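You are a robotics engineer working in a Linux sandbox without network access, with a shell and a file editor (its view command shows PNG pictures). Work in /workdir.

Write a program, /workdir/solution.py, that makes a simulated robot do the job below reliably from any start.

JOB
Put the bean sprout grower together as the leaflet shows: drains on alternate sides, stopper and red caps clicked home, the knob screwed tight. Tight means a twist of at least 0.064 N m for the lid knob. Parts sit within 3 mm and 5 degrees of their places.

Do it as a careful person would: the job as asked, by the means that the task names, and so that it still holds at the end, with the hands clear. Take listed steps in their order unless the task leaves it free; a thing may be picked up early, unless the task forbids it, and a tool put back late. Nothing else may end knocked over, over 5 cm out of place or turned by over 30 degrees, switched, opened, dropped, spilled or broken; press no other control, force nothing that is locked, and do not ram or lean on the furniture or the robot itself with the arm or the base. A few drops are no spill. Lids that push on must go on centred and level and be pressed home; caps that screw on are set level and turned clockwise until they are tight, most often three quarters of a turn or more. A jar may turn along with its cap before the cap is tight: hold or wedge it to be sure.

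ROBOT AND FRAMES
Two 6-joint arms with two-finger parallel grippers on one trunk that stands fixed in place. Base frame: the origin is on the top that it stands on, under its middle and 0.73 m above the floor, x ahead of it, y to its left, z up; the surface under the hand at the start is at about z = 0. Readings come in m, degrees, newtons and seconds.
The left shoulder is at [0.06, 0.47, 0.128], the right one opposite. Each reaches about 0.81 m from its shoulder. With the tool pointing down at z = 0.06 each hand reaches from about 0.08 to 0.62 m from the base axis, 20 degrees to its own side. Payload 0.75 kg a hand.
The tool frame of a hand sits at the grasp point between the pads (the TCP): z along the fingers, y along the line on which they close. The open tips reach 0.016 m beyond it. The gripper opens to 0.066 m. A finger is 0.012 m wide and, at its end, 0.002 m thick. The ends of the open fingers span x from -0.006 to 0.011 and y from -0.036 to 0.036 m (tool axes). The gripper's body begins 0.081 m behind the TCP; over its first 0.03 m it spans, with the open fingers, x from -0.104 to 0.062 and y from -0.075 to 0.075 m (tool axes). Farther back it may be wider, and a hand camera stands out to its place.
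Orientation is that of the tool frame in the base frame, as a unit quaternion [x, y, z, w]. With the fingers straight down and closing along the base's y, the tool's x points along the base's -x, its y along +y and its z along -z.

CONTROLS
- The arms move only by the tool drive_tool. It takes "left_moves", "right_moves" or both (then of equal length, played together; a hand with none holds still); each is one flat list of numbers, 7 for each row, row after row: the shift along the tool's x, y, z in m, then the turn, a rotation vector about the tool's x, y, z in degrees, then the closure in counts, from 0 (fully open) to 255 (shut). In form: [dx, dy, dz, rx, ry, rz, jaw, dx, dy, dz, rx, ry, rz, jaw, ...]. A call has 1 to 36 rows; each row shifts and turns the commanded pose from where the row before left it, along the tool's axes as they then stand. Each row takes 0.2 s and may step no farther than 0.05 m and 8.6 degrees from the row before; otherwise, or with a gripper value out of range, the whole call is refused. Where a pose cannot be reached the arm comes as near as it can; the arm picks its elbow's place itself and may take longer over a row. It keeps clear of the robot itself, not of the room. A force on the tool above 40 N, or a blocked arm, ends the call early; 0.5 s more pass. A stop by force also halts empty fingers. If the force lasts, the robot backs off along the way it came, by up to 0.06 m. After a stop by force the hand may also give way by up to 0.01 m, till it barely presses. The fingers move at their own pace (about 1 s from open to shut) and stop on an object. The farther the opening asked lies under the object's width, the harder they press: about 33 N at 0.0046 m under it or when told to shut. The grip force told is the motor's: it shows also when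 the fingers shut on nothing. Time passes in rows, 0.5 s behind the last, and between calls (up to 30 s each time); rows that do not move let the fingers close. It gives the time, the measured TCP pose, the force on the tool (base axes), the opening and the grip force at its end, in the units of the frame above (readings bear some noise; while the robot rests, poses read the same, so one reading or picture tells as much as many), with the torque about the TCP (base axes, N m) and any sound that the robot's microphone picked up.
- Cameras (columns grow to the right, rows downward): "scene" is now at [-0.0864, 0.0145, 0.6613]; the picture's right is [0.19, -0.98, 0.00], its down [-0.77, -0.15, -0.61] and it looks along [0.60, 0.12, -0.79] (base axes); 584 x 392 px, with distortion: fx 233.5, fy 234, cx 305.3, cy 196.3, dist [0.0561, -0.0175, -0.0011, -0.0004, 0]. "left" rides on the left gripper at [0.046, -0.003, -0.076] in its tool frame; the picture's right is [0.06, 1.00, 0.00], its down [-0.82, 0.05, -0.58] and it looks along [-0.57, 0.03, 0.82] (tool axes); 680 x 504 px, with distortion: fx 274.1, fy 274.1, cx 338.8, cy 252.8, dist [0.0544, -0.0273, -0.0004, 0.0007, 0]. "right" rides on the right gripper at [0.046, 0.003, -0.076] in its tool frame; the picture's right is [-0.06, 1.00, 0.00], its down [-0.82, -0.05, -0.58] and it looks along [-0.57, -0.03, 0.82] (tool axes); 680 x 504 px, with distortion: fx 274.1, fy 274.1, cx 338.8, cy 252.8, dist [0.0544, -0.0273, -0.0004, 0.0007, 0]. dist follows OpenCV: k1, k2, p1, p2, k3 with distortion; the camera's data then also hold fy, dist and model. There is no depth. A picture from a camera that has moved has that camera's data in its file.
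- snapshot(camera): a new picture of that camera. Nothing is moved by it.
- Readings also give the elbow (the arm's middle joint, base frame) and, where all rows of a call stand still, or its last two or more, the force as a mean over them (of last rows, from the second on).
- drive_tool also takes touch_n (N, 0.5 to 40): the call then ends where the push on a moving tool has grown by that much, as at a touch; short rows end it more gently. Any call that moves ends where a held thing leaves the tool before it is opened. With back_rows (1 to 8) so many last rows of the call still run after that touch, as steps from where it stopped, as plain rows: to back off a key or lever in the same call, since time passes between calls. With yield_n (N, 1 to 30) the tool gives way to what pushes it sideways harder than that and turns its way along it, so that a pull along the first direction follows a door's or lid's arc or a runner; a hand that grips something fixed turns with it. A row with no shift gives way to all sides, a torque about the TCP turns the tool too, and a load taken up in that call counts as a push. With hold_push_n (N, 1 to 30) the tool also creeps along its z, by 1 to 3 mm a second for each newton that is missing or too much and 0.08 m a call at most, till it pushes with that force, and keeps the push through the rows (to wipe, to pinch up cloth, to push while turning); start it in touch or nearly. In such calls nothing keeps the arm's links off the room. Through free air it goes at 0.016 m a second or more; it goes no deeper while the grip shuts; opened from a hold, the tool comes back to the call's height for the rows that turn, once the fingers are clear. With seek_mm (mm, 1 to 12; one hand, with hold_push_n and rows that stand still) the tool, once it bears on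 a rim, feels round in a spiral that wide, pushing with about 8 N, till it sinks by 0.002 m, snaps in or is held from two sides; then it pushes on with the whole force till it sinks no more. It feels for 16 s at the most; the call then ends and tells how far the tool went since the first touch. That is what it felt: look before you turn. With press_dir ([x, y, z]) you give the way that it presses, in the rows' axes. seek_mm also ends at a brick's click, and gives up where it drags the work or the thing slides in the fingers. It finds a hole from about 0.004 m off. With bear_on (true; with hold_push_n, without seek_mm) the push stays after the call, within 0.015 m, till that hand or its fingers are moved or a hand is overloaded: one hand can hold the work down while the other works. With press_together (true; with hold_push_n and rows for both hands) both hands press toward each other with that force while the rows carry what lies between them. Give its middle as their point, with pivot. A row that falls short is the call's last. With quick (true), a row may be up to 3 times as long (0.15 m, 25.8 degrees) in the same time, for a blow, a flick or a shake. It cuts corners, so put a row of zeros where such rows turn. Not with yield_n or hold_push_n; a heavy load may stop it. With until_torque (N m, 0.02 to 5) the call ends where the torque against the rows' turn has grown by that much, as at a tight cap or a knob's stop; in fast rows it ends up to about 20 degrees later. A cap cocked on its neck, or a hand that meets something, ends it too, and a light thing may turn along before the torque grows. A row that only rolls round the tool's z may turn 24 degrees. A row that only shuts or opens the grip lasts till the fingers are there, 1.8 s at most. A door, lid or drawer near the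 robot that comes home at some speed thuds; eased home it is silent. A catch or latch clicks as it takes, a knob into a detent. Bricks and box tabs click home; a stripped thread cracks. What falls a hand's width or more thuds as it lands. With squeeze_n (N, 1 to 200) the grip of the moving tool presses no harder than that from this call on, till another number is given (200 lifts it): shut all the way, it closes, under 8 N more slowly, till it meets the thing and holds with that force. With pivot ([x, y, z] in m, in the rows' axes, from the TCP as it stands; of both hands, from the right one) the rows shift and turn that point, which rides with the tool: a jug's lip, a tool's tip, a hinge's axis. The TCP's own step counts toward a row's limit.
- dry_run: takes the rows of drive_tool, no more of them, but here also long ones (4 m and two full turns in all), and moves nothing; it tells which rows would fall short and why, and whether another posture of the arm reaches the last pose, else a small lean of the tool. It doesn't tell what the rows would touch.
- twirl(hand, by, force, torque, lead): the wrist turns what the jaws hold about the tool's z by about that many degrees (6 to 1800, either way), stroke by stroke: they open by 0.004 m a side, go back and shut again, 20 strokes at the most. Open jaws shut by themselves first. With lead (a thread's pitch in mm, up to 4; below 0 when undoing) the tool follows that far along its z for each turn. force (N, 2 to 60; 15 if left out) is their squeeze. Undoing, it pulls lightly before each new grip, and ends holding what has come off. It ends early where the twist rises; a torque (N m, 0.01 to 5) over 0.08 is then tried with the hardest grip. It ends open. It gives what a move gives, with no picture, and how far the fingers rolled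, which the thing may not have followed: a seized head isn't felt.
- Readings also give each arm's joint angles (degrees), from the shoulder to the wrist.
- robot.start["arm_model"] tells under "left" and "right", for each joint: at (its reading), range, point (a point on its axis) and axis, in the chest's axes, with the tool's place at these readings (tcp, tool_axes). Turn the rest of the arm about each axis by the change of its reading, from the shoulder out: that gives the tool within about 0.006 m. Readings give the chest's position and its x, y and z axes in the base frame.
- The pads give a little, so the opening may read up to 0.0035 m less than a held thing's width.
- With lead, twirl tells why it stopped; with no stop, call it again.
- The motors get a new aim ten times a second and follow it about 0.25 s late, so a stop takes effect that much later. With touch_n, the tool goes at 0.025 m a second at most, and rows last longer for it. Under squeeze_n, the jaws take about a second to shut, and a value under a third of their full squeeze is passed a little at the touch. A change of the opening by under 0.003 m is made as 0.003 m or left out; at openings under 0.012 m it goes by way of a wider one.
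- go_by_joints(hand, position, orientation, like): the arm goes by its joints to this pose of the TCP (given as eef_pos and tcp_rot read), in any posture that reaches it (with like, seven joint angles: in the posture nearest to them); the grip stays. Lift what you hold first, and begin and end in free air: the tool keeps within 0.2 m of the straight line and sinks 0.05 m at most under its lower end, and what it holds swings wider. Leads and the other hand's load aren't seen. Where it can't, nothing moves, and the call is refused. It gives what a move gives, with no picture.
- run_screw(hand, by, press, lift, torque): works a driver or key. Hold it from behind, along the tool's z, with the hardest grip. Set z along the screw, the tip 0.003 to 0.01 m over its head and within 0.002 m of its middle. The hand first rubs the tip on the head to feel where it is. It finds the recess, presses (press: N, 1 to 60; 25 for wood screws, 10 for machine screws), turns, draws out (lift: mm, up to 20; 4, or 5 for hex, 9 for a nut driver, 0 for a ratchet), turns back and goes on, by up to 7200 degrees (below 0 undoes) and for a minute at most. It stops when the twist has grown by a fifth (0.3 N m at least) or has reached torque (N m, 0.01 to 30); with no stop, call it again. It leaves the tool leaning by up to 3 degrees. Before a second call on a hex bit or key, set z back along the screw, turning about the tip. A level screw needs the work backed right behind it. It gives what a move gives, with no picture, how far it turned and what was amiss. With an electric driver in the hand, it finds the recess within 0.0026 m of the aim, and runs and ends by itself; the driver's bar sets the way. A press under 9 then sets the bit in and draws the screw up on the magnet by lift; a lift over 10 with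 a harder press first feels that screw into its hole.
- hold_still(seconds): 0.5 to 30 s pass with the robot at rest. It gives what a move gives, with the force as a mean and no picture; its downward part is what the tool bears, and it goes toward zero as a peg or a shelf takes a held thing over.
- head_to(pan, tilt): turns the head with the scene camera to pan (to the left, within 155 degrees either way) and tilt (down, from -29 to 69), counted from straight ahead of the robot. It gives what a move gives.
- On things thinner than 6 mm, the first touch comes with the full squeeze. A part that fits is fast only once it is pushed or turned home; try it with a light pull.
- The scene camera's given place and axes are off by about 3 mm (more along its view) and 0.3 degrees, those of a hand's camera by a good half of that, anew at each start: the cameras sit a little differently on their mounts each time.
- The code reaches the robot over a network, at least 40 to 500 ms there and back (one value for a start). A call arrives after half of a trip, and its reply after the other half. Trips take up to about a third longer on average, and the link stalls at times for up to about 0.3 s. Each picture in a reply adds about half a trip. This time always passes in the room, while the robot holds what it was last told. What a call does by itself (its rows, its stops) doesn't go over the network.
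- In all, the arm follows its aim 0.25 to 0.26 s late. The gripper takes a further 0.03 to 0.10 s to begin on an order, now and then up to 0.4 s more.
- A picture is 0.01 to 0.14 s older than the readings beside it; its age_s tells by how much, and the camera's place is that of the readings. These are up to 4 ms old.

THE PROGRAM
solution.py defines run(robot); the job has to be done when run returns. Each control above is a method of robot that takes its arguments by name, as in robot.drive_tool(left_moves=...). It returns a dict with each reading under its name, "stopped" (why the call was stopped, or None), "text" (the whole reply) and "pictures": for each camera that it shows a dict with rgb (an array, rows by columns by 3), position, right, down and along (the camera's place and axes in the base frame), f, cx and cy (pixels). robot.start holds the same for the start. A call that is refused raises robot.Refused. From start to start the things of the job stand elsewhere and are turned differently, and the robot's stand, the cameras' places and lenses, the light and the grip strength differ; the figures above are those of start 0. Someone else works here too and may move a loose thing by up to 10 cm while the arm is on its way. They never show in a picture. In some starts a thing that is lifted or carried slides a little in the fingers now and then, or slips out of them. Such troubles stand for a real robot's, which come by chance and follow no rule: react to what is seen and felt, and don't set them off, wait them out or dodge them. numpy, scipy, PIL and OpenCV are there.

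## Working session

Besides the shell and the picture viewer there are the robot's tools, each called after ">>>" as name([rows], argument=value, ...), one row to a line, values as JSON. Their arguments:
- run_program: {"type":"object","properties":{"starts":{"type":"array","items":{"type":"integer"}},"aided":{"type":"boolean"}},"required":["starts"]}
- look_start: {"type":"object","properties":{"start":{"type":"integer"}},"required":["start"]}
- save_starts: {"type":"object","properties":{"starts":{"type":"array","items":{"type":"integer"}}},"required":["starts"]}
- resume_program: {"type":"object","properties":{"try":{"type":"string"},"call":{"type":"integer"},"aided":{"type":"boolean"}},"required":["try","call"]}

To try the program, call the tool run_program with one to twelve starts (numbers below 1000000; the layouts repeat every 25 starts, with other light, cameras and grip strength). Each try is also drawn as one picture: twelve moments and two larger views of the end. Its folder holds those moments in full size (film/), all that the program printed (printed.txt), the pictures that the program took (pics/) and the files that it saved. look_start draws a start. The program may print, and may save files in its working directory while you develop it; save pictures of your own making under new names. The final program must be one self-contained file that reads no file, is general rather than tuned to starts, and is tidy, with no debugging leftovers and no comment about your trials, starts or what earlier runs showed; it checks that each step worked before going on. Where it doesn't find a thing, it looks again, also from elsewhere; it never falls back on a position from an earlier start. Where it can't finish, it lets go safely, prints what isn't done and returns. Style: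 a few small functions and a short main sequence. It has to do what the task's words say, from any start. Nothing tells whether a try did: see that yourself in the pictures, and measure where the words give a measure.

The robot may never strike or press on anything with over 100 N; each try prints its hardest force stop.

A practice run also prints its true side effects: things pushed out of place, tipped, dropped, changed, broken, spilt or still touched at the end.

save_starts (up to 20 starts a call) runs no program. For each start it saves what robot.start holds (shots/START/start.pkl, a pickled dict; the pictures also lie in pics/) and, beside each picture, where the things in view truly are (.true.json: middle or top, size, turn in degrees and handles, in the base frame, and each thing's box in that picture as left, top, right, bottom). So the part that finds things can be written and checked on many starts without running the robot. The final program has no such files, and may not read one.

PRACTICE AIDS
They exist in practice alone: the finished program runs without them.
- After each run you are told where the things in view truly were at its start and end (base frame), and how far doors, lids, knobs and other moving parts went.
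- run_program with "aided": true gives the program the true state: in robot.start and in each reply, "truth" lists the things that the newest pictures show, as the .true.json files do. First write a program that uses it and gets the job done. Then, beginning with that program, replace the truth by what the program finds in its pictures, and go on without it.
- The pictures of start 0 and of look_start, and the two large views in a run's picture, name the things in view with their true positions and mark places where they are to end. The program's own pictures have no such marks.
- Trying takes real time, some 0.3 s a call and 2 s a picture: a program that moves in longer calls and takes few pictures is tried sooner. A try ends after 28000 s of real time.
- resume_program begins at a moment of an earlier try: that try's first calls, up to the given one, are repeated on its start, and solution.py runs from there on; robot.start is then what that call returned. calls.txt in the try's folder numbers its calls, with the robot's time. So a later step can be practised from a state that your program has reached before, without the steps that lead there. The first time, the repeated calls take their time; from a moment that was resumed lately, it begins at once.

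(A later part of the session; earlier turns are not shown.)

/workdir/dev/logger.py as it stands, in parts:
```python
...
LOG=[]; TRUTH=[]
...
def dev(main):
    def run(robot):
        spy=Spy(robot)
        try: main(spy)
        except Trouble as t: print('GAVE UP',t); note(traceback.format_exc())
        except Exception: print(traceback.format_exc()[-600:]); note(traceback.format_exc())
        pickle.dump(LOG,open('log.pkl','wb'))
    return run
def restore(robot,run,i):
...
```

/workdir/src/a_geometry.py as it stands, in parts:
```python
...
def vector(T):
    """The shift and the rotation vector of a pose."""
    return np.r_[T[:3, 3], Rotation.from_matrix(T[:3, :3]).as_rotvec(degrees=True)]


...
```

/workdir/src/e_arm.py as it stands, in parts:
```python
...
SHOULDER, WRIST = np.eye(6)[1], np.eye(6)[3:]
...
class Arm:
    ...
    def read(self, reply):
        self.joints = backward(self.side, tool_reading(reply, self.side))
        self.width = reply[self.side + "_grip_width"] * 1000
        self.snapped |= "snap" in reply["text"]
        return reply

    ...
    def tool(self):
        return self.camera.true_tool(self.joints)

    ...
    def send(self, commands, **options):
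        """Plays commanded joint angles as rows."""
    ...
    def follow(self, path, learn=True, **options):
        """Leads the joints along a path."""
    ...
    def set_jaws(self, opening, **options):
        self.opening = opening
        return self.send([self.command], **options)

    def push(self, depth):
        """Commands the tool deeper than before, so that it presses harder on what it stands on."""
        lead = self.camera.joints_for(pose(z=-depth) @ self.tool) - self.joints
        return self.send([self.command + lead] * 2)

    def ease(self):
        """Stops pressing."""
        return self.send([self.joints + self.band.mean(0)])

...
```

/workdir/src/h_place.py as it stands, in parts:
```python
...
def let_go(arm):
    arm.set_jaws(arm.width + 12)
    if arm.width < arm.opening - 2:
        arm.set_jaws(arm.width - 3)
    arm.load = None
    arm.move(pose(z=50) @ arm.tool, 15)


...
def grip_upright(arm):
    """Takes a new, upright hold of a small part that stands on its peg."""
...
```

```bash
cd /workdir; cat src/h_place.py; cat dev/logger.py dev/m.py dev/build.py dev/ed.py dev/vis.py dev/nt
```

```text
# ---------------------------------------------------------------- placing parts

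# For each kind: how high over its seat it first meets the part below.
ENTRIES = {STOPPER: 9.5, CAP: 16, KNOB: 12}
GAP = 6
FINE = np.array([0.8, 0.8, 9, 1.3, 1.3, 0.5])


def find_base(bench, picture, base):
    """Whether a picture shows the top of the stack where it was; if not, it is searched for."""
    before = level(base.T, base.z)
    found = find_standing(bench, picture, base)
    if not found:
        T = bench.hunt(base.shape, base.T[:3, 3], base.z, bench.stack)
        base.T = T @ pose(rz=90 * round(yaw_of(inv(T) @ before) / 90))
    for part in bench.stack:
        if part is not base:
            part.T = level(base.T, base.z) @ inv(before) @ part.T
    return found


def watch(bench, arm, picture, part):
    """Sees how a part lies in the hand."""
    spread = (2, 2, 1, 2, 2, 0.01) if part.shape.round else (3, 3, 3, 2, 2, 2)
    if not (holds(arm, part.shape) and any(find(bench, picture, part, arm.carried, np.multiply(spread, k)) for k in (1, 3))):
        raise Trouble(f"the {part.shape.name} is not seen in the hand")
    arm.load = part.shape, inv(arm.tool) @ part.T


def go_over(bench, arm, part, entry, gap):
    bench.travel(arm, arm.camera.true_tool(arm.poised(entry, gap)), [part], descent=24)


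def let_go(arm):
    arm.set_jaws(arm.width + 12)
    if arm.width < arm.opening - 2:
        arm.set_jaws(arm.width - 3)
    arm.load = None
    arm.move(pose(z=50) @ arm.tool, 15)


def set_down(bench, arm, part, T):
    """Stands the part in the hand on the table."""
    go_over(bench, arm, part, T, GAP + 2)
    arm.move(arm.holding_at(pose(z=-3) @ T), 4, learn=False)
    part.T, part.z = level(arm.carried), 0.0
    let_go(arm)


def post_watcher(bench, arm, part, base, place, entry):
    """Has the load wait beside the stack, and the free hand's camera look at the stack's top."""
    watcher = bench.other(arm)
    for _ in range(3):
        T = arm.holding_at(base.T @ entry)
        aside = (SHOULDERS[arm.side] - T[:3, 3]) * (0.28, 0.28, 0) + (0, 0, 30)
        way = [T, arm.holding_at(base.T @ place), pose(z=60) @ T, pose(*aside) @ T]
        bench.park(watcher)
        bench.travel(arm, way[-1], [part])
        room = np.vstack([arm.loaded(arm.camera.joints_for(U)) for U in way])
        target = base.T[:3, 3] + (0, 0, base.shape.height + 10)
        watcher.opening = OPEN
        bench.travel(watcher, bench.viewpoint(watcher, target, 240, (40, 55), room, screens=[(Fingers(0), T)]))
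        part.T = arm.carried
        if find_base(bench, watcher.camera.picture(), base):
            return watcher
    raise Trouble("the stack is not seen well")


def sits(part, goal, within=2.0):
    miss = vector(inv(goal) @ part.T)
    note("  sits", miss, true_near(part.shape, part.T))
    return norm(miss[:2]) < 4 and abs(miss[2]) < within and norm(miss[3:5]) < within and abs(miss[5]) < 4


def ease_in(bench, arm, watcher, part, inside):
    """Lowers a load past the rim. While an edge rests on the rim, it is shifted toward its low side."""
    for depth in (2, 4, 6, 7):
        arm.sink(inside[2, 3] - depth)
        find(bench, watcher.camera.picture(), part, arm.carried, (3, 3, 3, 4, 4, 1))
        miss = inv(inside) @ part.T
        note("  sunk", vector(miss), vector(inv(inside) @ arm.carried), true_near(part.shape, part.T))
        if miss[2, 3] + part.shape.half * abs(miss[2, :2]).sum() < 0.6 * NESTING:
            return True
        if tilt_of(miss) < 1:
            return False
        arm.trim(inside, np.r_[1.6 * miss[:2, 2] / norm(miss[:2, 2]), np.zeros(4)])
    return False


def line_up(bench, arm, watcher, part, entry):
    """Holds the load just over the pose in which it is to enter, as the watching camera shows it."""
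    go_over(bench, arm, part, entry, GAP + 2)
    for _ in range(3):
        watch(bench, arm, watcher.camera.picture(), part)
        if (abs(arm.landing(arm.joints, entry)) < 1.2 * FINE).all():
            break
        arm.aim(entry, GAP, FINE)
    note("  landing", arm.landing(arm.joints, entry), true_near(part.shape, part.T))


def leave_seated(bench, arm, watcher, part, goal):
    let_go(arm)
    picture = watcher.camera.picture()
    bench.park(watcher)
    if not (find(bench, picture, part, goal, (2, 2, 2, 2, 2, 2)) and sits(part, goal)):
        note("  NOT SITTING")


def nest(bench, arm, part, base, place):
    """Sets a tray or the lid on the stack."""
    rise = pose(z=NESTING)
    watcher = post_watcher(bench, arm, part, base, place, place @ rise)
    goal = base.T @ place
    for _ in range(4):
        line_up(bench, arm, watcher, part, goal @ rise)
        if ease_in(bench, arm, watcher, part, goal):
            return leave_seated(bench, arm, watcher, part, goal)
        arm.follow(arm.line(arm.joints, arm.poised(goal @ rise, GAP + 4), 6))
    raise Trouble(f"the {part.shape.name} does not go in")


def slide_in(bench, arm, part, base, place):
    """Lays a mesh into a tray. It is a close fit, so it goes in aslant, the edge near the arm first."""
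    side = np.sign(carry(inv(base.T @ place), SHOULDERS[arm.side])[0])
    way = [place @ pose(side * x, 0, z, ry=side * slant)
           for x, z, slant in ((-5, 50, 14), (-4.5, 42, 14), (1.5, 30, 14), (1.5, 18, 13), (0.5, 6, 4), (0, -1, 0))]
    watcher = post_watcher(bench, arm, part, base, place, way[0])
    for _ in range(3):
        line_up(bench, arm, watcher, part, base.T @ way[0])
        arm.lead([arm.holding_at(base.T @ T) for T in way[1:]], 3, learn=False)
        note("  down", vector(inv(base.T @ place) @ arm.carried))
        if (arm.carried - base.T @ place)[2, 3] < 8:
            return leave_seated(bench, arm, watcher, part, base.T @ place)
        arm.lead([arm.holding_at(base.T @ T) for T in (way[3], way[1], pose(z=15) @ way[0])], 6)
    raise Trouble("the mesh does not go in")


def slip_on(bench, arm, part, base, place):
    """Brings a small part into its hole or onto its peg, by the camera of the hand that holds it."""
    rise = pose(z=ENTRIES[part.shape])
    for _ in range(3):
        go_over(bench, arm, part, base.T @ place @ rise, 45)
        picture = arm.camera.picture()
        watch(bench, arm, picture, part)
        if find_base(bench, picture, base):
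            break
    for _ in range(5):
        arm.follow(arm.line(arm.joints, arm.poised(base.T @ place @ rise, GAP + 2), 8))
        find_base(bench, arm.camera.picture(), base)
        goal = base.T @ place
        arm.aim(goal @ rise, GAP, FINE * (0.8, 0.8, 1, 1.2, 1.2, 9))
        note("  landing", arm.landing(arm.joints, goal @ rise), true_near(part.shape, arm.carried), true_near(base.shape, base.T))
        arm.sink((goal @ rise)[2, 3] - 8)
        arm.move(arm.holding_at(goal @ pose(z=-2)), 4, learn=False)
        note("  sunk", vector(inv(goal) @ arm.carried))
        if (arm.carried - goal)[2, 3] < ENTRIES[part.shape] - 4:
            return
    raise Trouble(f"the {part.shape.name} does not go on")


def grip_upright(arm):
    """Takes a new, upright hold of a small part that stands on its peg."""
    if tilt_of(arm.tool @ DOWN) > 3:
        carried = arm.carried
        arm.ease()
        arm.set_jaws(arm.width + 10)
        arm.settle(upright(arm.tool), 0.8, 3)
        arm.set_jaws(0)
        arm.load = arm.load[0], inv(arm.tool) @ carried


def click_home(bench, arm, part, base, place):
    """Fits the stopper or a cap and pushes ever harder till it snaps in."""
    arm.snapped = False
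    slip_on(bench, arm, part, base, place)
    if not arm.snapped:
        grip_upright(arm)
    for _ in range(9):
        if arm.snapped:
            arm.ease()
            return let_go(arm)
        arm.push(4)
        note("  push", vector(inv(base.T @ place) @ arm.carried), LOG[-1][arm.side + "_contact_force"])
    raise Trouble(f"the {part.shape.name} does not snap in")


def screw_home(bench, arm, part, base, place):
    slip_on(bench, arm, part, base, place)
    note("KNOB ON", bench.robot.n)


def free_hands(bench):
    """After a step that has not worked: stands back what a hand still holds and parks both."""
    for arm in sorted(bench.arms, key=lambda arm: arm.load is not None):
        if arm.load is not None:
            part = min(bench.loose(arm.load[0]), key=lambda part: norm((part.T - arm.carried)[:3, 3]))
            if holds(arm, part.shape):
                arm.move(pose(z=45) @ arm.tool, 15)
                set_down(bench, arm, part, part.home)
            else:
                part.T = level(part.T)
                let_go(arm)
        bench.park(arm)


def put(bench, shape, base, place, fit):
    """Takes a part of a kind and fits it in a place on the base, trying anew if that fails."""
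    note("=====", shape.name, bench.robot.n)
    for _ in range(4):
        try:
            arm, part, turned = fetch(bench, shape, base, place)
            fit(bench, arm, part, base, turned)
        except Trouble as trouble:
            print(f"Trying again: {trouble}.")
            note("  TROUBLE", trouble, bench.robot.n)
            free_hands(bench)
        else:
            part.T, part.z = base.T @ turned, base.z + place[2, 3]
            bench.stack.append(part)
            return part
    raise Trouble(f"the {shape.name} is not in its place")


def work_spot(bench, basin):
    """A spot with room for the basin, where both hands reach the top of the finished stack."""
    def cost(T):
        near, far = sorted(norm((T[:3, 3] - shoulder)[:2]) for shoulder in SHOULDERS.values())
        room = bench.crowding(carry_balls(T, BASIN.balls + (0, 0, 0, 8)), [basin])
        return room + max(near - 480, 0) / 5 + max(far - 510, 0) / 20 + abs(T[0, 3] - 200) / 40

    return min((pose(x, y, rz=yaw) for x in range(180, 330, 10) for y in range(-90, 91, 6)
                for yaw in (-90, yaw_of(basin.T))), key=cost)


def assemble(bench):
    spot = work_spot(bench, bench.of(BASIN)[0])
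    note("spot", vector(spot))
    arm, top, _ = fetch(bench, BASIN, Part(BASIN, spot), inv(facing(spot)) @ spot)
    set_down(bench, arm, top, spot)
    bench.stack = [top]
    put(bench, STOPPER, top, pose(z=3), click_home)
    for shape, turn in ((GREEN, 0), (GREEN, 180), (GREEN, 180), (BLUE, 180)):
        top = put(bench, shape, top, pose(z=top.shape.height - NESTING, rz=turn), nest)
        if shape is GREEN:
            put(bench, MESH, top, pose(z=FLOOR), slide_in)
        put(bench, CAP, top, pose(PIPE_X, 0, FLOOR), click_home)
    top = put(bench, LID, top, pose(z=top.shape.height - NESTING, rz=180), nest)
    put(bench, KNOB, top, pose(z=24), screw_home)
# ---- dev logging
import pickle, time, traceback
np.set_printoptions(precision=2,suppress=True,linewidth=170)
LOG=[]; TRUTH=[]
NOTES=open('notes.txt','w')
def note(*a): print(*a,file=NOTES,flush=True)
NAMES={'drip basin':BASIN,'sprouting tray':GREEN,'watering tray':BLUE,'seed mesh':MESH,'grower lid':LID,'siphon cap':CAP,'lid knob':KNOB,'basin stopper':STOPPER}
class Spy:
    def __init__(s,robot): s._r=robot; s.start=robot.start; s.Refused=robot.Refused; s.n=0; s.bench=None; s._keep('start',{},robot.start)
    def _keep(s,name,kw,r):
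        e={k:v for k,v in r.items() if k not in('pictures',)}; e['call']=name; e['kw']=kw; e['n']=s.n; e['tag']=name
        e['pictures']={c:{k:v for k,v in p.items() if k!='rgb'}|{'png':cv2.imencode('.png',p['rgb'][:,:,::-1])[1]} for c,p in r.get('pictures',{}).items()}
        b=getattr(s,'bench',None)
        if b: e['state']=dict(parts=[(p.shape.name,p.T) for p in b.parts],errors={c.name:c.errors for c in(b.head,b.left.camera,b.right.camera)},arms={a.side:(a.joints,a.command,a.band.copy(),a.width) for a in b.arms},zs=[(p.z,p.drain_known,p.home) for p in b.parts],stack=[b.parts.index(p) for p in b.stack if p in b.parts],hands={a.side:(a.opening,a.load and (a.load[0].name,a.load[1])) for a in b.arms})
        LOG.append(e)
        if 'truth' in r: TRUTH[:]=r['truth']
        extra=[l for l in r['text'].split('\n') if not l.startswith(('left_','right_','chest','head','time_s','truth')) and 'joints allow' not in l and l.strip()]
        if name not in('start','snapshot') and (r['stopped'] or extra): note('   #',s.n,name,r['stopped'],[x[:300] for x in extra])
    def __getattr__(s,name):
        def call(**kw):
            s.n+=1; r=getattr(s._r,name)(**kw); s._keep(name,kw,r); return r
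        return call
def true_near(name,T):
    c=[t for t in TRUTH if NAMES.get(t['name']) is name]
    if not c: return None
    t=min(c,key=lambda t:norm(np.array(t['centre'])*1e3-carry(T,np.array([0,0,name.height/2]))))
    return '<%d %d %d yaw %d tilt %d>'%(*(np.array(t['centre'])*1e3).round(),t['yaw'],t['tilt'])
def dev(main):
    def run(robot):
        spy=Spy(robot)
        try: main(spy)
        except Trouble as t: print('GAVE UP',t); note(traceback.format_exc())
        except Exception: print(traceback.format_exc()[-600:]); note(traceback.format_exc())
        pickle.dump(LOG,open('log.pkl','wb'))
    return run
def restore(robot,run,i):
    import glob
    L=pickle.load(open(glob.glob(f'/workdir/runs/{run}*')[0]+'/log.pkl','rb'))
    def dec(r):
        for p in r['pictures'].values(): p['rgb']=cv2.imdecode(p['png'],1)[:,:,::-1].copy()
        return r
    now=robot.start; robot.start=dec(L[0]); b=Bench(robot); robot.start=now; LOG[:]=[{k:v for k,v in L[0].items()}]+L[1:i+1]; robot.n=i
    for p in L[0]['pictures'].values(): del p['rgb']
    by={s.name:s for s in KIT}
    first=next(r for r in L[1:] if 'scene' in r['pictures'] and r['call']=='snapshot'); b.overviews.append(b.head.picture(dec(first)['pictures']['scene'])); del first['pictures']['scene']['rgb']
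    b.parts=[Part(by[n],T) for n,T in next(r['state']['parts'] for r in L if len(r.get('state',{}).get('parts',[]))>=14)]; b.map_clutter()
    st=L[min(i+1,len(L)-1)]['state']; b.parts=[Part(by[n],T) for n,T in st['parts']]; b.stack=[b.parts[k] for k in st['stack']]
    for p,z in zip(b.parts,st['zs']): p.z,p.drain_known,p.home=z
    for c in(b.head,b.left.camera,b.right.camera): c.errors=st['errors'][c.name]
    st=L[i]['state']
    for a in b.arms:
        a.joints,a.command,a.band,a.width=st['arms'][a.side]; a.opening,load=st['hands'][a.side]; a.load=load and (by[load[0]],load[1])
        if a.side+'_eef_pos' in now: a.read(now)
    robot.bench=b; return b
def main(robot):
    b=robot.bench=Bench(robot); b.survey(); assemble(b)
    print('DONE',robot.n)
run=dev(main)
import glob,sys
def src(extra=()):
    return ''.join(open(f).read() for f in sorted(glob.glob('/workdir/src/?_*.py'))+list(extra))
if __name__=='__main__':
    s=src(sys.argv[1:]).rstrip()+'\n'; compile(s,'solution.py','exec'); open('/workdir/solution.py','w').write(s); print(len(s.split('\n')),'lines')
def sub(f,a,b):
    f=f if '/' in f else __import__('glob').glob(f'/workdir/src/{f}_*.py')[0]
    s=open(f).read(); assert s.count(a)==1,(f,s.count(a),a); open(f,'w').write(s.replace(a,b))
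from lg import *
import build, time
exec(compile(build.src(),'sol','exec'))
np.set_printoptions(precision=2,suppress=True,linewidth=170)
NAMES={'drip basin':BASIN,'sprouting tray':GREEN,'watering tray':BLUE,'seed mesh':MESH,'grower lid':LID,'siphon cap':CAP,'lid knob':KNOB,'basin stopper':STOPPER}
def truth(things):
    return [(NAMES[t['name']],pose(t['centre'][0]*1e3,t['centre'][1]*1e3,t['foot_top_z'][0]*1e3,rz=t['yaw'])) for t in things if t['name'] in NAMES]
def start(n): return pickle.load(open(f'/workdir/shots/{n}/start.pkl','rb'))
def tru(n,c='scene'): return truth(json.load(open(f'/workdir/shots/{n}/pics/000_{c}.true.json'))['things'])
def alltru(n):
    out=[]
    for c in('scene','left','right'):
        for s,T in tru(n,c):
            if not any(s is s2 and apart(T,T2)<3 for s2,T2 in out): out.append((s,T))
    return out
def show(pic,items,solids=(),scale=2,tint=None,box=None):
    base=np.clip(pic.rgb[:,:,::-1],0,1)**0.75 if tint is None else np.dstack([np.clip(pic.tint(*tint)*0.8+0.4,0,1)]*3)
    im=cv2.resize((base*255).astype(np.uint8),None,fx=scale,fy=scale,interpolation=cv2.INTER_CUBIC)
    for s,T in items:
        P,N,o=seen_edges(pic,s,T,[x for x in solids if not(x[0] is s and norm((x[1]-T)[:3,3])<25)])
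        if len(P)==0: continue
        uv=pic.pixels(carry(T,P)); off,st=find_steps(pic,s,T,(P,N,o),1.5,True)
        for u,a,b in zip(uv,off,st):
            cv2.circle(im,tuple(np.round(((u+.5)*scale-.5)*8).astype(int).tolist()),9,(255,0,255) if abs(a)<.6 and b>.012 else (0,255,255),-1,cv2.LINE_AA,3)
    if box is not None: im=im[max(0,int(box[1]*scale)):int(box[3]*scale),max(0,int(box[0]*scale)):int(box[2]*scale)]
    return im
def crop(pic,s,T,items=None,solids=(),size=360,tint=None,rad=None):
    c=pic.pixels(carry(T,np.array([0,0,s.height/2]))); r=(rad or s.half*1.5+8)*scale_at(pic,T); k=size/(2*r)
    big=show(pic,[(s,T)] if items is None else items,solids,scale=min(k,6),tint=tint); k0=min(k,6)
    M=np.array([[k/k0,0,size/2-(c[0]+.5)*k],[0,k/k0,size/2-(c[1]+.5)*k]])
    return cv2.warpAffine(big,M,(size,size))
def txt(im,t,y=16): cv2.putText(im,t,(3,y),0,0.5,(0,0,0),3); cv2.putText(im,t,(3,y),0,0.5,(255,255,255),1); return im
class Fake:
    def __init__(s,start): s.start=start
def own(cam,pic,w=66): return [(Fingers(w),pic.place@inv(cam.mount))]
def replay(run):
    L=load(run); out=[]; last={}
    for i,r in enumerate(L):
        for k in('left_grip_width','right_grip_width'):
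            if k in r: last[k]=r[k]*1000
        for c,p in r['pictures'].items(): out.append((i,c,p,last.get(c+'_grip_width'),r['tag']))
    return L,out
def note(*a): pass
def rebuild(L,i):
    """Bench as it stood at call i of a log."""
    b=Bench(Fake(L[0])); st=L[i]['state']; by={s.name:s for s in KIT}
    b.parts=[Part(by[n],T) for n,T in st['parts']]
    for c in(b.head,b.left.camera,b.right.camera): c.errors=st['errors'][c.name]
    for a in b.arms: a.joints,a.command,a.band,a.width=st['arms'][a.side]
    for r in L[1:i]:
        if 'scene' in r['pictures'] and r['call']=='snapshot': b.overviews.append(b.head.picture(r['pictures']['scene'])); break
    b.map_clutter(); return b
def true_near(*a): pass
#!/bin/bash
# nt RUN START FROM_PATTERN NTH LINES
awk -v p="$3" -v n="$4" '$0~p{c++} c>=n' /workdir/runs/$1_start$2/notes.txt | head -$5 | cut -c1-190 | sed 's/  */ /g; s/\([0-9]\.[0-9]\)[0-9]*\([] ]\)/\1\2/g; s/share/sh/; s/count/n/; s/ score.*//; s/\[ /[/g; s/ \]/]/g; s/-0\.0* /0 /g' | tr '\n' ';'; echo; echo
```

```bash
cd /workdir; ls runs | tail -20; ls runs/018_start1 runs/018_start1/pics | head -30; tail -25 runs/018_start1/notes.txt | cut -c1-200; cat runs/018_start1/printed.txt; tail -5 runs/018_start1/calls.txt | cut -c1-200; cat dev/lg.py
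```

```text
009_start4
010_start4
011_start4
012_start4
013_start4
014_start4
015_start4
016_start4
017_start0
017_start12
017_start20
017_start4
018_start0
018_start1
018_start12
018_start2
018_start20
018_start4
018_start7
018_start9
runs/018_start1:
calls.txt
film
film.png
log.pkl
notes.txt
pics
printed.txt
solution.py

runs/018_start1/pics:
000_left.json
000_left.png
000_right.json
000_right.png
000_scene.json
000_scene.png
005_scene.json
005_scene.png
008_left.json
008_left.png
011_left.json
011_left.png
013_left.json
013_left.png
016_left.json
016_left.png
020_right.json
020_right.png
023_right.json
    aim [ 0.76 -0.14  0.   -0.03  0.29  0.17] gap 2.0
  find lid [ 0.11  0.39  0.96 -0.79 -0.56 -0.47] share 1.00 count 85 score 0.76
  landing [ 0.74  0.3   0.   -0.85 -0.37 -0.3 ] <205 -22 228 yaw -90 tilt 0>
  find lid [-0.38  0.17 -0.62  0.66  1.14  0.09] share 1.00 count 79 score 0.77
  sunk [-1.42  0.37 -0.41 -0.23  0.4  -0.4 ] [-1.05  0.2   0.21 -0.9  -0.74 -0.48] <205 -19 219 yaw -90 tilt 0>
  travel left 17 cost 0.0
  find lid [-0.82  0.76 -0.22 -0.   -0.06 -0.34] share 1.00 count 110 score 0.79
  sits [-0.82  0.76 -0.22 -0.   -0.06 -0.34] <206 -19 219 yaw -90 tilt 0>
===== knob 351
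plan 22.48953877815615 right [473.04 -52.78   0.    -0.    -0.   -90.  ] grip -75.00000000000003 10.000000000000012 place 90.0
  travel right 27 cost 0.0
  find knob [ 1.9  -4.01 -0.21 -0.07 -0.03 -0.  ] share 0.79 count 55 score 0.48
  at grip [ 0.54 -0.03 -0.6  -0.15  0.16  0.06]
  closed 28.1
  travel right 38 cost 0.3
  find knob [ 1.22 -0.38  0.14 -0.47  0.14 -0.  ] share 0.46 count 26 score 0.15
  find knob [ 1.28 -0.38  0.1  -0.34 -0.2   0.  ] share 0.57 count 34 score 0.21
  find lid [-0.11  0.15  0.23  0.18  0.21 -0.63] share 1.00 count 68 score 0.76
  find lid [ 0.79 -0.1   0.18 -0.06  0.24  0.08] share 1.00 count 59 score 0.79
    aim [ 0.73  0.76 -0.    0.11 -0.31 -0.44] gap 8.4
    aim [ 0.07 -0.75  0.   -0.22 -0.26 -0.34] gap 6.0
    aim [ 0.26  0.22 -0.    0.02 -0.42 -0.34] gap 5.5
  landing [ 0.26  0.22 -0.    0.02 -0.42 -0.34] <205 -20 255 yaw -3 tilt 1> <206 -19 219 yaw -90 tilt 0>
  sunk [-0.51  0.53  3.64  0.78 -0.06 -0.44]
KNOB ON 366
DONE 366
362 608.9 s snapshot
363 610.0 s drive_tool
364 611.0 s drive_tool
365 612.8 s drive_tool
366 614.1 s drive_tool
import pickle,cv2,numpy as np,glob,json,sys
def load(run):
    run=glob.glob(f'/workdir/runs/{run}*')[0]
    L=pickle.load(open(run+'/log.pkl','rb'))
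    for r in L:
        for p in r['pictures'].values():
            if 'png' in p: p['rgb']=cv2.imdecode(p['png'],1)[:,:,::-1].copy()
    return L
def montage(ims,cols,name='/workdir/pics/a.png',scale=1):
    h=max(i.shape[0] for i in ims); w=max(i.shape[1] for i in ims)
    ims=[cv2.copyMakeBorder(i,0,h-i.shape[0],0,w-i.shape[1],0) for i in ims]
    while len(ims)%cols: ims.append(np.zeros_like(ims[0]))
    m=np.vstack([np.hstack(ims[i:i+cols]) for i in range(0,len(ims),cols)])
    if scale!=1: m=cv2.resize(m,None,fx=scale,fy=scale,interpolation=cv2.INTER_CUBIC if scale>1 else cv2.INTER_AREA)
    cv2.imwrite(name,m)
def gam(im,g=0.6): return (255*(im/255.)**g).astype(np.uint8)
```

```bash
cd /workdir/dev; cat > k1.py <<'EOF'
def main(robot):
    b=restore(robot,'018_start1',366); arm=b.right
    def tr(tag):
        r=robot.snapshot(camera='scene')
        print(tag,[(t['name'],np.round(np.array(t['centre'])*1e3,1).tolist(),t['yaw'],t['tilt']) for t in r.get('truth',[]) if t['name'] in('lid knob','grower lid','drip basin')])
    tr('before'); print(vector(arm.tool))
    grip_upright(arm); tr('upright'); print(vector(arm.tool), arm.width)
    for k in range(2):
        r=robot.twirl(hand='right',by=720,force=15,torque=0.1,lead=2)
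        print(r['text'][:1500]); arm.read(r); print(vector(arm.tool)); tr('twirled')
        if 'twist' in r['text']: break
run=dev(main)
EOF
python3 build.py logger.py k1.py
```

```text
1504 lines
```

>>> resume_program(try="018_start1", call=366, aided=true)

```text
start 1: the program ran to its end; ended at 652 s after 10 calls; force stops 0; side effects: none; picture: runs/019_start1/film.png
truly, at the start (base frame, m): drip basin middle [0.267, -0.052, 0.028], turned -69.0 degrees; sprouting tray middle [0.268, 0.129, 0.022], turned -91.0 degrees; seed mesh middle [0.251, -0.219, 0.012], turned -85.0 degrees; sprouting tray middle [0.191, 0.279, 0.022], turned -100.0 degrees; seed mesh middle [0.204, -0.358, 0.012], turned -94.0 degrees; sprouting tray middle [0.411, 0.124, 0.022], turned -88.0 degrees; seed mesh middle [0.417, -0.23, 0.012], turned -71.0 degrees; watering tray middle [0.389, 0.296, 0.022], turned -93.0 degrees; grower lid middle [0.448, -0.406, 0.018], turned -92.0 degrees; basin stopper middle [0.477, 0.001, 0.017], turned -67.0 degrees; siphon cap middle [0.421, 0.029, 0.012], turned -68.0 degrees; siphon cap middle [0.426, -0.016, 0.012], turned -89.0 degrees; siphon cap middle [0.386, -0.077, 0.012], turned -75.0 degrees; siphon cap middle [0.471, -0.096, 0.012], turned -79.0 degrees; lid knob middle [0.474, -0.053, 0.013], turned -93.0 degrees; mung bean tin middle [0.342, 0.46, 0.067], turned -90.0 degrees
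truly, at the end (base frame, m): drip basin middle [0.205, -0.022, 0.028], turned -90.0 degrees; sprouting tray middle [0.205, -0.021, 0.071], turned -90.0 degrees; seed mesh middle [0.205, -0.021, 0.069], turned -90.0 degrees; sprouting tray middle [0.205, -0.021, 0.109], turned 90.0 degrees; sprouting tray middle [0.205, -0.02, 0.147], turned -90.0 degrees; seed mesh middle [0.205, -0.021, 0.107], turned 90.0 degrees; watering tray middle [0.205, -0.019, 0.185], turned 90.0 degrees; grower lid middle [0.206, -0.019, 0.219], turned -90.0 degrees; basin stopper middle [0.205, -0.022, 0.02], turned -6.0 degrees; siphon cap middle [0.205, 0.017, 0.183], turned -69.0 degrees; siphon cap middle [0.205, -0.057, 0.069], turned 105.0 degrees; siphon cap middle [0.205, 0.015, 0.107], turned 116.0 degrees; lid knob middle [0.206, -0.019, 0.241], turned -3.0 degrees; mung bean tin middle [0.342, 0.46, 0.067], turned -90.0 degrees
b', [205.0, -19.0, 241.0], -3.0, 0)]
[ 200.54  -22.19  251.84 -104.78 -134.82  -10.82]
upright [('drip basin', [205.0, -22.0, 28.0], -90.0, 0), ('grower lid', [206.0, -19.0, 219.0], -90.0, 0), ('lid knob', [206.0, -19.0, 241.0], -3.0, 0)]
[200.58 -20.38 251.92 110.51 142.    -0.37] 28.299999999999997
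time_s: 647.0
left_eef_pos: [0.2822, 0.346, 0.2933]
left_tcp_rot: [0.341, 0.939, 0.015, 0.028]
left_contact_force: [0.3, 0.0, -0.7]
left_ft_torque: [0.06, -0.01, -0.01]
left_grip_width: 0.066
left_finger_force: 0.1
left_joint angles: [30.9, -20.4, 0.0, 98.3, -2.3, 99.4, -9.5]
left_elbow: [0.0179, 0.4951, 0.4299]
right_eef_pos: [0.2071, -0.0209, 0.2979]
right_tcp_rot: [0.739, 0.673, -0.017, -0.014]
right_contact_force: [-1.5, -2.8, -3.1]
right_ft_torque: [0.24, -0.09, -0.03]
right_grip_width: 0.066
right_finger_force: 0.1
right_joint angles: [70.9, 34.7, 0.0, 23.8, 2.8, 122.3, 167.7]
right_elbow: [0.1319, -0.2618, 0.3409]
chest position: [-0.0001, 0.0, 0.1282]
chest axes: [[1.0, 0.0, 0.0], [0.0, 1.0, 0.0], [0.0, 0.0, 1.0]]
head pan, tilt: [0.1, 58.1]
stopped: the force on the tool changed by as much as was asked; the commanded pose is now the measured one
fingers rolled: 0.0
strokes: 0
[202.59 -17.69 297.46 134.21 118.35  -0.08]
twirled [('drip basin', [205.0, -22.0, 28.0], -90.0, 0), ('grower lid', [206.0, -19.0, 219.0], -90.0, 0), ('lid knob', [206.0, -19.0, 241.0], -3.0, 0)]
time_s: 652.3
left_eef_pos: [0.2822, 0.346, 0.2933]
left_tcp_rot: [0.341, 0.939, 0.015, 0.028]
left_contact_force: [0.1, 0.2, 0.3]
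left_mean force: [-0.03, -0.01, -0.27]
left_ft_torque: [0.0, -0.01, -0.04]
left_grip_width: 0.066
left_finger_force: 0.1
left_joint angles: [30.9, -20.4, 0.0, 98.3, -2.3, 99.4, -9.5]
left_elbow: [0.0179, 0.4951, 0.4299]
right_eef_pos: [0.2054, -0.0219, 0.2999]
right_tcp_rot: [0.737, 0.676, -0.013, -0.017]
right_contact_force: [-0.8, -1.0, -2.0]
right_mean force: [-0.51, -1.5, -2.91]
right_ft_torque: [0.11, -0.07, -0.02]
right_grip_width: 0.0
right_finger_force: 16.8
right_joint angles: [71.0, 33.3, 0.0, 25.9, 2.8, 121.1, 167.4]
right_elbow: [0.13, -0.267, 0.3461]
chest position: [-0.0001, 0.0, 0.1282]
chest axes: [[1.0, 0.0, 0.0], [0.0, 1.0, 0.0], [0.0, 0.0, 1.0]]
head pan, tilt: [0.1, 58.1]
fingers rolled: 0.0
strokes: 0
stopped: the jaws are shut, and hold nothing
[201.08 -18.76 299.48 133.95 119.11   0.65]
twirled [('drip basin', [205.0, -22.0, 28.0], -90.0, 0), ('grower lid', [206.0, -19.0, 219.0], -90.0, 0), ('lid knob', [206.0, -19.0, 241.0], -3.0, 0)]
```

```bash
cd /workdir/dev; cat > k1.py <<'EOF'
def main(robot):
    b=restore(robot,'018_start1',366); arm=b.right
    def tr(tag):
        r=robot.snapshot(camera='scene')
        print(tag,[(np.round(np.array(t['centre'])*1e3,1).tolist(),t['yaw'],t['tilt']) for t in r.get('truth',[]) if t['name'] in('lid knob','grower lid','drip basin')])
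        return r
    r=tr('before'); print([t for t in r['truth'] if t['name']=='lid knob']); print(arm.joints)
    grip_upright(arm); print(arm.joints)
    for k in range(3):
        arm.ease(); arm.set_jaws(arm.width+10)
        j=arm.joints.copy(); j[5]=-150
        arm.follow(list(np.linspace(arm.joints,j,3)[1:]),learn=False)
        arm.set_jaws(0); arm.push(6); tr('gripped'); done=False
        for m in range(5):
            try: r=arm.send([arm.command+60*WRIST[2]],until_torque=0.1)
            except Trouble as t: print(t); done=True; r=LOG[-1]
            print(r['right_ft_torque'],r['right_contact_force'],arm.joints[5].round(1),arm.tool[2,3].round(1),end=' '); tr('')
            if done: return
run=dev(main)
EOF
python3 build.py logger.py k1.py
```

```text
1511 lines
```

>>> resume_program(try="018_start1", call=366, aided=true)

```text
start 1: the program ran to its end; ended at 693 s after 56 calls; force stops 0; side effects: gr knob is still touched; picture: runs/020_start1/film.png
truly, at the start (base frame, m): drip basin middle [0.267, -0.052, 0.028], turned -69.0 degrees; sprouting tray middle [0.268, 0.129, 0.022], turned -91.0 degrees; seed mesh middle [0.251, -0.219, 0.012], turned -85.0 degrees; sprouting tray middle [0.191, 0.279, 0.022], turned -100.0 degrees; seed mesh middle [0.204, -0.358, 0.012], turned -94.0 degrees; sprouting tray middle [0.411, 0.124, 0.022], turned -88.0 degrees; seed mesh middle [0.417, -0.23, 0.012], turned -71.0 degrees; watering tray middle [0.389, 0.296, 0.022], turned -93.0 degrees; grower lid middle [0.448, -0.406, 0.018], turned -92.0 degrees; basin stopper middle [0.477, 0.001, 0.017], turned -67.0 degrees; siphon cap middle [0.421, 0.029, 0.012], turned -68.0 degrees; siphon cap middle [0.426, -0.016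, 0.012], turned -89.0 degrees; siphon cap middle [0.386, -0.077, 0.012], turned -75.0 degrees; siphon cap middle [0.471, -0.096, 0.012], turned -79.0 degrees; lid knob middle [0.474, -0.053, 0.013], turned -93.0 degrees; mung bean tin middle [0.342, 0.46, 0.067], turned -90.0 degrees
truly, at the end (base frame, m): drip basin middle [0.205, -0.022, 0.028], turned -90.0 degrees; sprouting tray middle [0.205, -0.021, 0.071], turned -90.0 degrees; sprouting tray middle [0.205, -0.02, 0.109], turned 90.0 degrees; sprouting tray middle [0.205, -0.02, 0.147], turned -90.0 degrees; watering tray middle [0.205, -0.019, 0.185], turned 90.0 degrees; grower lid middle [0.205, -0.02, 0.219], turned -90.0 degrees; lid knob middle [0.205, -0.02, 0.238], turned 178.0 degrees; mung bean tin middle [0.342, 0.46, 0.067], turned -90.0 degrees
.8  [([205.0, -22.0, 28.0], -90.0, 0), ([205.0, -19.0, 219.0], -90.0, 0), ([205.0, -19.0, 241.0], -62.0, 0)]
[0.25, -0.09, 0.02] [-2.6, -7.4, 0.7] -30.3 254.7  [([205.0, -22.0, 28.0], -90.0, 0), ([205.0, -18.0, 219.0], -90.0, 0), ([205.0, -18.0, 241.0], -122.0, 0)]
[-0.17, -0.1, 0.01] [0.9, -1.1, 5.4] 30.0 254.3  [([205.0, -22.0, 28.0], -90.0, 0), ([205.0, -19.0, 219.0], -90.0, 0), ([205.0, -19.0, 241.0], 178.0, 0)]
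[-0.4, 0.04, 0.02] [0.9, 4.8, 9.6] 89.8 253.9  [([205.0, -22.0, 28.0], -90.0, 0), ([205.0, -19.0, 219.0], -90.0, 0), ([205.0, -19.0, 241.0], 118.0, 0)]
[-0.27, 0.03, -0.01] [2.0, 5.1, 9.0] 149.7 253.7  [([205.0, -22.0, 28.0], -90.0, 0), ([205.0, -19.0, 219.0], -90.0, 0), ([205.0, -19.0, 240.0], 58.0, 0)]
gripped [([205.0, -22.0, 28.0], -90.0, 0), ([205.0, -19.0, 219.0], -90.0, 0), ([205.0, -19.0, 240.0], 58.0, 0)]
[-0.11, 0.02, 0.03] [-1.9, -6.5, 0.0] -90.3 254.4  [([205.0, -22.0, 28.0], -90.0, 0), ([205.0, -19.0, 219.0], -90.0, 0), ([205.0, -19.0, 240.0], -2.0, 0)]
[-0.13, 0.01, 0.07] [0.7, 2.2, 5.0] -30.4 254.1  [([205.0, -22.0, 28.0], -90.0, 0), ([205.0, -19.0, 219.0], -91.0, 0), ([205.0, -19.0, 240.0], -62.0, 0)]
[-0.13, -0.1, 0.02] [1.1, 1.3, 5.6] 29.6 253.5  [([205.0, -22.0, 28.0], -90.0, 0), ([205.0, -19.0, 219.0], -91.0, 0), ([205.0, -19.0, 240.0], -122.0, 0)]
[-0.08, 0.02, 0.03] [-0.5, -1.6, 0.7] 89.8 253.2  [([205.0, -22.0, 28.0], -90.0, 0), ([205.0, -19.0, 219.0], -91.0, 0), ([205.0, -19.0, 240.0], 178.0, 0)]
[0.09, -0.17, 0.03] [-0.6, -4.2, -0.1] 149.7 253.1  [([205.0, -22.0, 28.0], -90.0, 0), ([205.0, -19.0, 219.0], -91.0, 0), ([205.0, -19.0, 239.0], 118.0, 0)]
gripped [([205.0, -22.0, 28.0], -90.0, 0), ([205.0, -20.0, 219.0], -91.0, 0), ([205.0, -20.0, 239.0], 118.0, 0)]
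[-0.31, 0.02, 0.04] [1.1, 3.0, 7.3] -90.5 255.9  [([205.0, -22.0, 28.0], -90.0, 0), ([205.0, -19.0, 219.0], -91.0, 0), ([205.0, -19.0, 239.0], 58.0, 0)]
[0.22, -0.29, -0.01] [-0.3, -2.8, 1.9] -30.3 255.5  [([205.0, -22.0, 28.0], -90.0, 0), ([205.0, -19.0, 219.0], -91.0, 0), ([205.0, -19.0, 239.0], -2.0, 0)]
[-0.26, -0.18, 0.06] [-0.1, 1.4, 5.0] 29.7 255.1  [([205.0, -22.0, 28.0], -90.0, 0), ([205.0, -19.0, 219.0], -91.0, 0), ([205.0, -19.0, 239.0], -62.0, 0)]
[-0.32, -0.01, 0.03] [1.0, 2.5, 4.2] 89.7 254.6  [([205.0, -22.0, 28.0], -90.0, 0), ([205.0, -20.0, 219.0], -91.0, 0), ([205.0, -20.0, 238.0], -122.0, 0)]
[-0.26, 0.11, 0.03] [2.2, 6.0, 11.8] 149.8 254.0  [([205.0, -22.0, 28.0], -90.0, 0), ([205.0, -20.0, 219.0], -90.0, 0), ([205.0, -20.0, 238.0], 178.0, 0)]
```

```bash
cd /workdir; cat runs/020_start1/printed.txt | cut -c1-400; cat runs/020_start1/notes.txt | cut -c1-400
```

```text
before [([205.0, -22.0, 28.0], -90.0, 0), ([205.0, -19.0, 219.0], -90.0, 0), ([205.0, -19.0, 241.0], -3.0, 0)]
[{'name': 'lid knob', 'centre': [0.205, -0.019, 0.241], 'size': [0.03, 0.03, 0.025], 'yaw': -3.0, 'tilt': 0, 'foot_top_z': [0.229, 0.254]}]
[ 67.89  15.84  65.    10.15  89.89 144.21]
[ 70.72  25.36  49.38   3.69 105.76 146.75]
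gripped [([205.0, -22.0, 28.0], -90.0, 0), ([205.0, -19.0, 219.0], -90.0, 0), ([205.0, -19.0, 241.0], -2.0, 0)]
[0.1, -0.02, -0.01] [0.4, 0.1, 7.1] -90.5 254.8  [([205.0, -22.0, 28.0], -90.0, 0), ([205.0, -19.0, 219.0], -90.0, 0), ([205.0, -19.0, 241.0], -62.0, 0)]
[0.25, -0.09, 0.02] [-2.6, -7.4, 0.7] -30.3 254.7  [([205.0, -22.0, 28.0], -90.0, 0), ([205.0, -18.0, 219.0], -90.0, 0), ([205.0, -18.0, 241.0], -122.0, 0)]
[-0.17, -0.1, 0.01] [0.9, -1.1, 5.4] 30.0 254.3  [([205.0, -22.0, 28.0], -90.0, 0), ([205.0, -19.0, 219.0], -90.0, 0), ([205.0, -19.0, 241.0], 178.0, 0)]
[-0.4, 0.04, 0.02] [0.9, 4.8, 9.6] 89.8 253.9  [([205.0, -22.0, 28.0], -90.0, 0), ([205.0, -19.0, 219.0], -90.0, 0), ([205.0, -19.0, 241.0], 118.0, 0)]
[-0.27, 0.03, -0.01] [2.0, 5.1, 9.0] 149.7 253.7  [([205.0, -22.0, 28.0], -90.0, 0), ([205.0, -19.0, 219.0], -90.0, 0), ([205.0, -19.0, 240.0], 58.0, 0)]
gripped [([205.0, -22.0, 28.0], -90.0, 0), ([205.0, -19.0, 219.0], -90.0, 0), ([205.0, -19.0, 240.0], 58.0, 0)]
[-0.11, 0.02, 0.03] [-1.9, -6.5, 0.0] -90.3 254.4  [([205.0, -22.0, 28.0], -90.0, 0), ([205.0, -19.0, 219.0], -90.0, 0), ([205.0, -19.0, 240.0], -2.0, 0)]
[-0.13, 0.01, 0.07] [0.7, 2.2, 5.0] -30.4 254.1  [([205.0, -22.0, 28.0], -90.0, 0), ([205.0, -19.0, 219.0], -91.0, 0), ([205.0, -19.0, 240.0], -62.0, 0)]
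[-0.13, -0.1, 0.02] [1.1, 1.3, 5.6] 29.6 253.5  [([205.0, -22.0, 28.0], -90.0, 0), ([205.0, -19.0, 219.0], -91.0, 0), ([205.0, -19.0, 240.0], -122.0, 0)]
[-0.08, 0.02, 0.03] [-0.5, -1.6, 0.7] 89.8 253.2  [([205.0, -22.0, 28.0], -90.0, 0), ([205.0, -19.0, 219.0], -91.0, 0), ([205.0, -19.0, 240.0], 178.0, 0)]
[0.09, -0.17, 0.03] [-0.6, -4.2, -0.1] 149.7 253.1  [([205.0, -22.0, 28.0], -90.0, 0), ([205.0, -19.0, 219.0], -91.0, 0), ([205.0, -19.0, 239.0], 118.0, 0)]
gripped [([205.0, -22.0, 28.0], -90.0, 0), ([205.0, -20.0, 219.0], -91.0, 0), ([205.0, -20.0, 239.0], 118.0, 0)]
[-0.31, 0.02, 0.04] [1.1, 3.0, 7.3] -90.5 255.9  [([205.0, -22.0, 28.0], -90.0, 0), ([205.0, -19.0, 219.0], -91.0, 0), ([205.0, -19.0, 239.0], 58.0, 0)]
[0.22, -0.29, -0.01] [-0.3, -2.8, 1.9] -30.3 255.5  [([205.0, -22.0, 28.0], -90.0, 0), ([205.0, -19.0, 219.0], -91.0, 0), ([205.0, -19.0, 239.0], -2.0, 0)]
[-0.26, -0.18, 0.06] [-0.1, 1.4, 5.0] 29.7 255.1  [([205.0, -22.0, 28.0], -90.0, 0), ([205.0, -19.0, 219.0], -91.0, 0), ([205.0, -19.0, 239.0], -62.0, 0)]
[-0.32, -0.01, 0.03] [1.0, 2.5, 4.2] 89.7 254.6  [([205.0, -22.0, 28.0], -90.0, 0), ([205.0, -20.0, 219.0], -91.0, 0), ([205.0, -20.0, 238.0], -122.0, 0)]
[-0.26, 0.11, 0.03] [2.2, 6.0, 11.8] 149.8 254.0  [([205.0, -22.0, 28.0], -90.0, 0), ([205.0, -20.0, 219.0], -90.0, 0), ([205.0, -20.0, 238.0], 178.0, 0)]
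```

```bash
cd /workdir/dev; tail -3 ../runs/020_start1/calls.txt; cat > k1.py <<'EOF'
def main(robot):
    b=restore(robot,'020_start1',421); arm=b.right
    def tr(tag):
        r=robot.snapshot(camera='scene')
        print(tag,[(np.round(np.array(t['centre'])*1e3,1).tolist(),t['yaw']) for t in r.get('truth',[]) if t['name'] in('lid knob','grower lid')])
        return r
    for k in range(2):
        arm.ease(); arm.set_jaws(arm.width+10)
        j=arm.joints.copy(); j[5]=-150
        arm.follow(list(np.linspace(arm.joints,j,3)[1:]),learn=False)
        arm.set_jaws(0); arm.push(8); tr('gripped'); done=False
        for m in range(10):
            try: r=arm.send([arm.command+30*WRIST[2]],until_torque=0.1)
            except Trouble as t: print(t); done=True; r=LOG[-1]
            print(r['right_ft_torque'],r['right_contact_force'],arm.joints[5].round(1),(arm.command-arm.joints)[5].round(1),end=' '); tr('')
            if done: break
        if done: break
    arm.ease(); let_go(arm); tr('end')
run=dev(main)
EOF
python3 build.py logger.py k1.py
```

```text
420 690.8 s snapshot
421 693.0 s drive_tool
422 693.1 s snapshot
1511 lines
```

>>> resume_program(try="020_start1", call=421, aided=true)

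```text
start 1: the program ran to its end; ended at 722 s after 25 calls; force stops 0; side effects: none; picture: runs/021_start1/film.png
truly, at the start (base frame, m): drip basin middle [0.267, -0.052, 0.028], turned -69.0 degrees; sprouting tray middle [0.268, 0.129, 0.022], turned -91.0 degrees; seed mesh middle [0.251, -0.219, 0.012], turned -85.0 degrees; sprouting tray middle [0.191, 0.279, 0.022], turned -100.0 degrees; seed mesh middle [0.204, -0.358, 0.012], turned -94.0 degrees; sprouting tray middle [0.411, 0.124, 0.022], turned -88.0 degrees; seed mesh middle [0.417, -0.23, 0.012], turned -71.0 degrees; watering tray middle [0.389, 0.296, 0.022], turned -93.0 degrees; grower lid middle [0.448, -0.406, 0.018], turned -92.0 degrees; basin stopper middle [0.477, 0.001, 0.017], turned -67.0 degrees; siphon cap middle [0.421, 0.029, 0.012], turned -68.0 degrees; siphon cap middle [0.426, -0.016, 0.012], turned -89.0 degrees; siphon cap middle [0.386, -0.077, 0.012], turned -75.0 degrees; siphon cap middle [0.471, -0.096, 0.012], turned -79.0 degrees; lid knob middle [0.474, -0.053, 0.013], turned -93.0 degrees; mung bean tin middle [0.342, 0.46, 0.067], turned -90.0 degrees
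truly, at the end (base frame, m): drip basin middle [0.204, -0.021, 0.028], turned -91.0 degrees; sprouting tray middle [0.205, -0.021, 0.071], turned -91.0 degrees; sprouting tray middle [0.205, -0.021, 0.109], turned 89.0 degrees; sprouting tray middle [0.205, -0.021, 0.147], turned -90.0 degrees; watering tray middle [0.205, -0.021, 0.185], turned 91.0 degrees; grower lid middle [0.205, -0.021, 0.219], turned -89.0 degrees; lid knob middle [0.205, -0.021, 0.238], turned -1.0 degrees; mung bean tin middle [0.342, 0.46, 0.067], turned -90.0 degrees
gripped [([204.0, -20.0, 219.0], -90.0), ([204.0, -20.0, 238.0], 178.0)]
[0.02, -0.2, 0.04] [-1.3, -6.2, 0.1] -120.4 0.6  [([204.0, -20.0, 219.0], -90.0), ([204.0, -20.0, 238.0], 149.0)]
[-0.58, 0.02, 0.02] [2.3, 3.4, 6.6] -90.3 0.5  [([204.0, -21.0, 219.0], -90.0), ([204.0, -21.0, 238.0], 119.0)]
[-0.01, -0.09, -0.01] [-2.6, -5.0, 0.3] -60.3 0.4  [([204.0, -20.0, 219.0], -90.0), ([204.0, -20.0, 238.0], 89.0)]
[0.13, -0.16, 0.02] [-2.2, -7.2, -0.3] -30.4 0.6  [([204.0, -20.0, 219.0], -90.0), ([204.0, -20.0, 238.0], 59.0)]
[-0.29, -0.12, -0.02] [1.5, 4.6, 8.6] -0.7 0.8  [([204.0, -20.0, 219.0], -90.0), ([204.0, -20.0, 238.0], 29.0)]
[-0.31, -0.09, 0.13] [1.2, 3.8, 6.7] 28.7 1.5  [([205.0, -19.0, 219.0], -91.0), ([205.0, -19.0, 238.0], 1.0)]
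the right arm has not got there (stopped in row 4 (right hand): the torque grew by the amount asked; the commanded pose is now the measured one)
[0.37, -0.01, -0.15] [-2.1, -3.8, -0.3] 48.6 0.0  [([204.0, -21.0, 219.0], -89.0), ([204.0, -21.0, 238.0], -1.0)]
end [([205.0, -21.0, 219.0], -89.0), ([205.0, -21.0, 238.0], -1.0)]
```

```bash
cd /workdir; cat runs/021_start1/printed.txt | cut -c1-300; cat runs/021_start1/notes.txt | cut -c1-600
```

```text
gripped [([204.0, -20.0, 219.0], -90.0), ([204.0, -20.0, 238.0], 178.0)]
[0.02, -0.2, 0.04] [-1.3, -6.2, 0.1] -120.4 0.6  [([204.0, -20.0, 219.0], -90.0), ([204.0, -20.0, 238.0], 149.0)]
[-0.58, 0.02, 0.02] [2.3, 3.4, 6.6] -90.3 0.5  [([204.0, -21.0, 219.0], -90.0), ([204.0, -21.0, 238.0], 119.0)]
[-0.01, -0.09, -0.01] [-2.6, -5.0, 0.3] -60.3 0.4  [([204.0, -20.0, 219.0], -90.0), ([204.0, -20.0, 238.0], 89.0)]
[0.13, -0.16, 0.02] [-2.2, -7.2, -0.3] -30.4 0.6  [([204.0, -20.0, 219.0], -90.0), ([204.0, -20.0, 238.0], 59.0)]
[-0.29, -0.12, -0.02] [1.5, 4.6, 8.6] -0.7 0.8  [([204.0, -20.0, 219.0], -90.0), ([204.0, -20.0, 238.0], 29.0)]
[-0.31, -0.09, 0.13] [1.2, 3.8, 6.7] 28.7 1.5  [([205.0, -19.0, 219.0], -91.0), ([205.0, -19.0, 238.0], 1.0)]
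the right arm has not got there (stopped in row 4 (right hand): the torque grew by the amount asked; the commanded pose is now the measured one)
[0.37, -0.01, -0.15] [-2.1, -3.8, -0.3] 48.6 0.0  [([204.0, -21.0, 219.0], -89.0), ([204.0, -21.0, 238.0], -1.0)]
end [([205.0, -21.0, 219.0], -89.0), ([205.0, -21.0, 238.0], -1.0)]
   # 441 drive_tool stopped in row 4 (right hand): the torque grew by the amount asked; the commanded pose is now the measured one ['stopped in row 4 (right hand): the torque grew by the amount asked; the commanded pose is now the measured one']
```

```bash
cd /workdir/dev; sed -n '428,446p' ../runs/021_start1/calls.txt | tr '\n' ';'; cat > k1.py <<'EOF'
def main(robot):
    b=restore(robot,'021_start1',437); arm=b.right
    def tr(tag):
        r=robot.snapshot(camera='scene')
        print(tag,[t['yaw'] for t in r.get('truth',[]) if t['name'] in('lid knob','grower lid','drip basin','watering tray')])
        return r
    arm.send([arm.command+18*WRIST[2]])
    for m in range(16):
        r=arm.send([arm.command+2*WRIST[2]]*3)
        print(r['right_ft_torque'][2],r['right_finger_force'],arm.joints[5].round(1),(arm.command-arm.joints)[5].round(1),'crack' in r['text'],end=' '); tr('')
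    arm.ease(); let_go(arm); tr('end')
run=dev(main)
EOF
python3 build.py logger.py k1.py
```

```text
428 706.0 s snapshot;429 707.9 s drive_tool;430 708.0 s snapshot;431 709.5 s drive_tool;432 709.7 s snapshot;433 711.1 s drive_tool;434 711.2 s snapshot;435 712.9 s drive_tool;436 713.0 s snapshot;437 714.5 s drive_tool;438 714.6 s snapshot;439 716.1 s drive_tool;440 716.2 s snapshot;441 717.8 s drive_tool;442 718.0 s snapshot;443 718.8 s drive_tool;444 719.8 s drive_tool;445 721.5 s drive_tool;446 721.5 s snapshot;1504 lines
```

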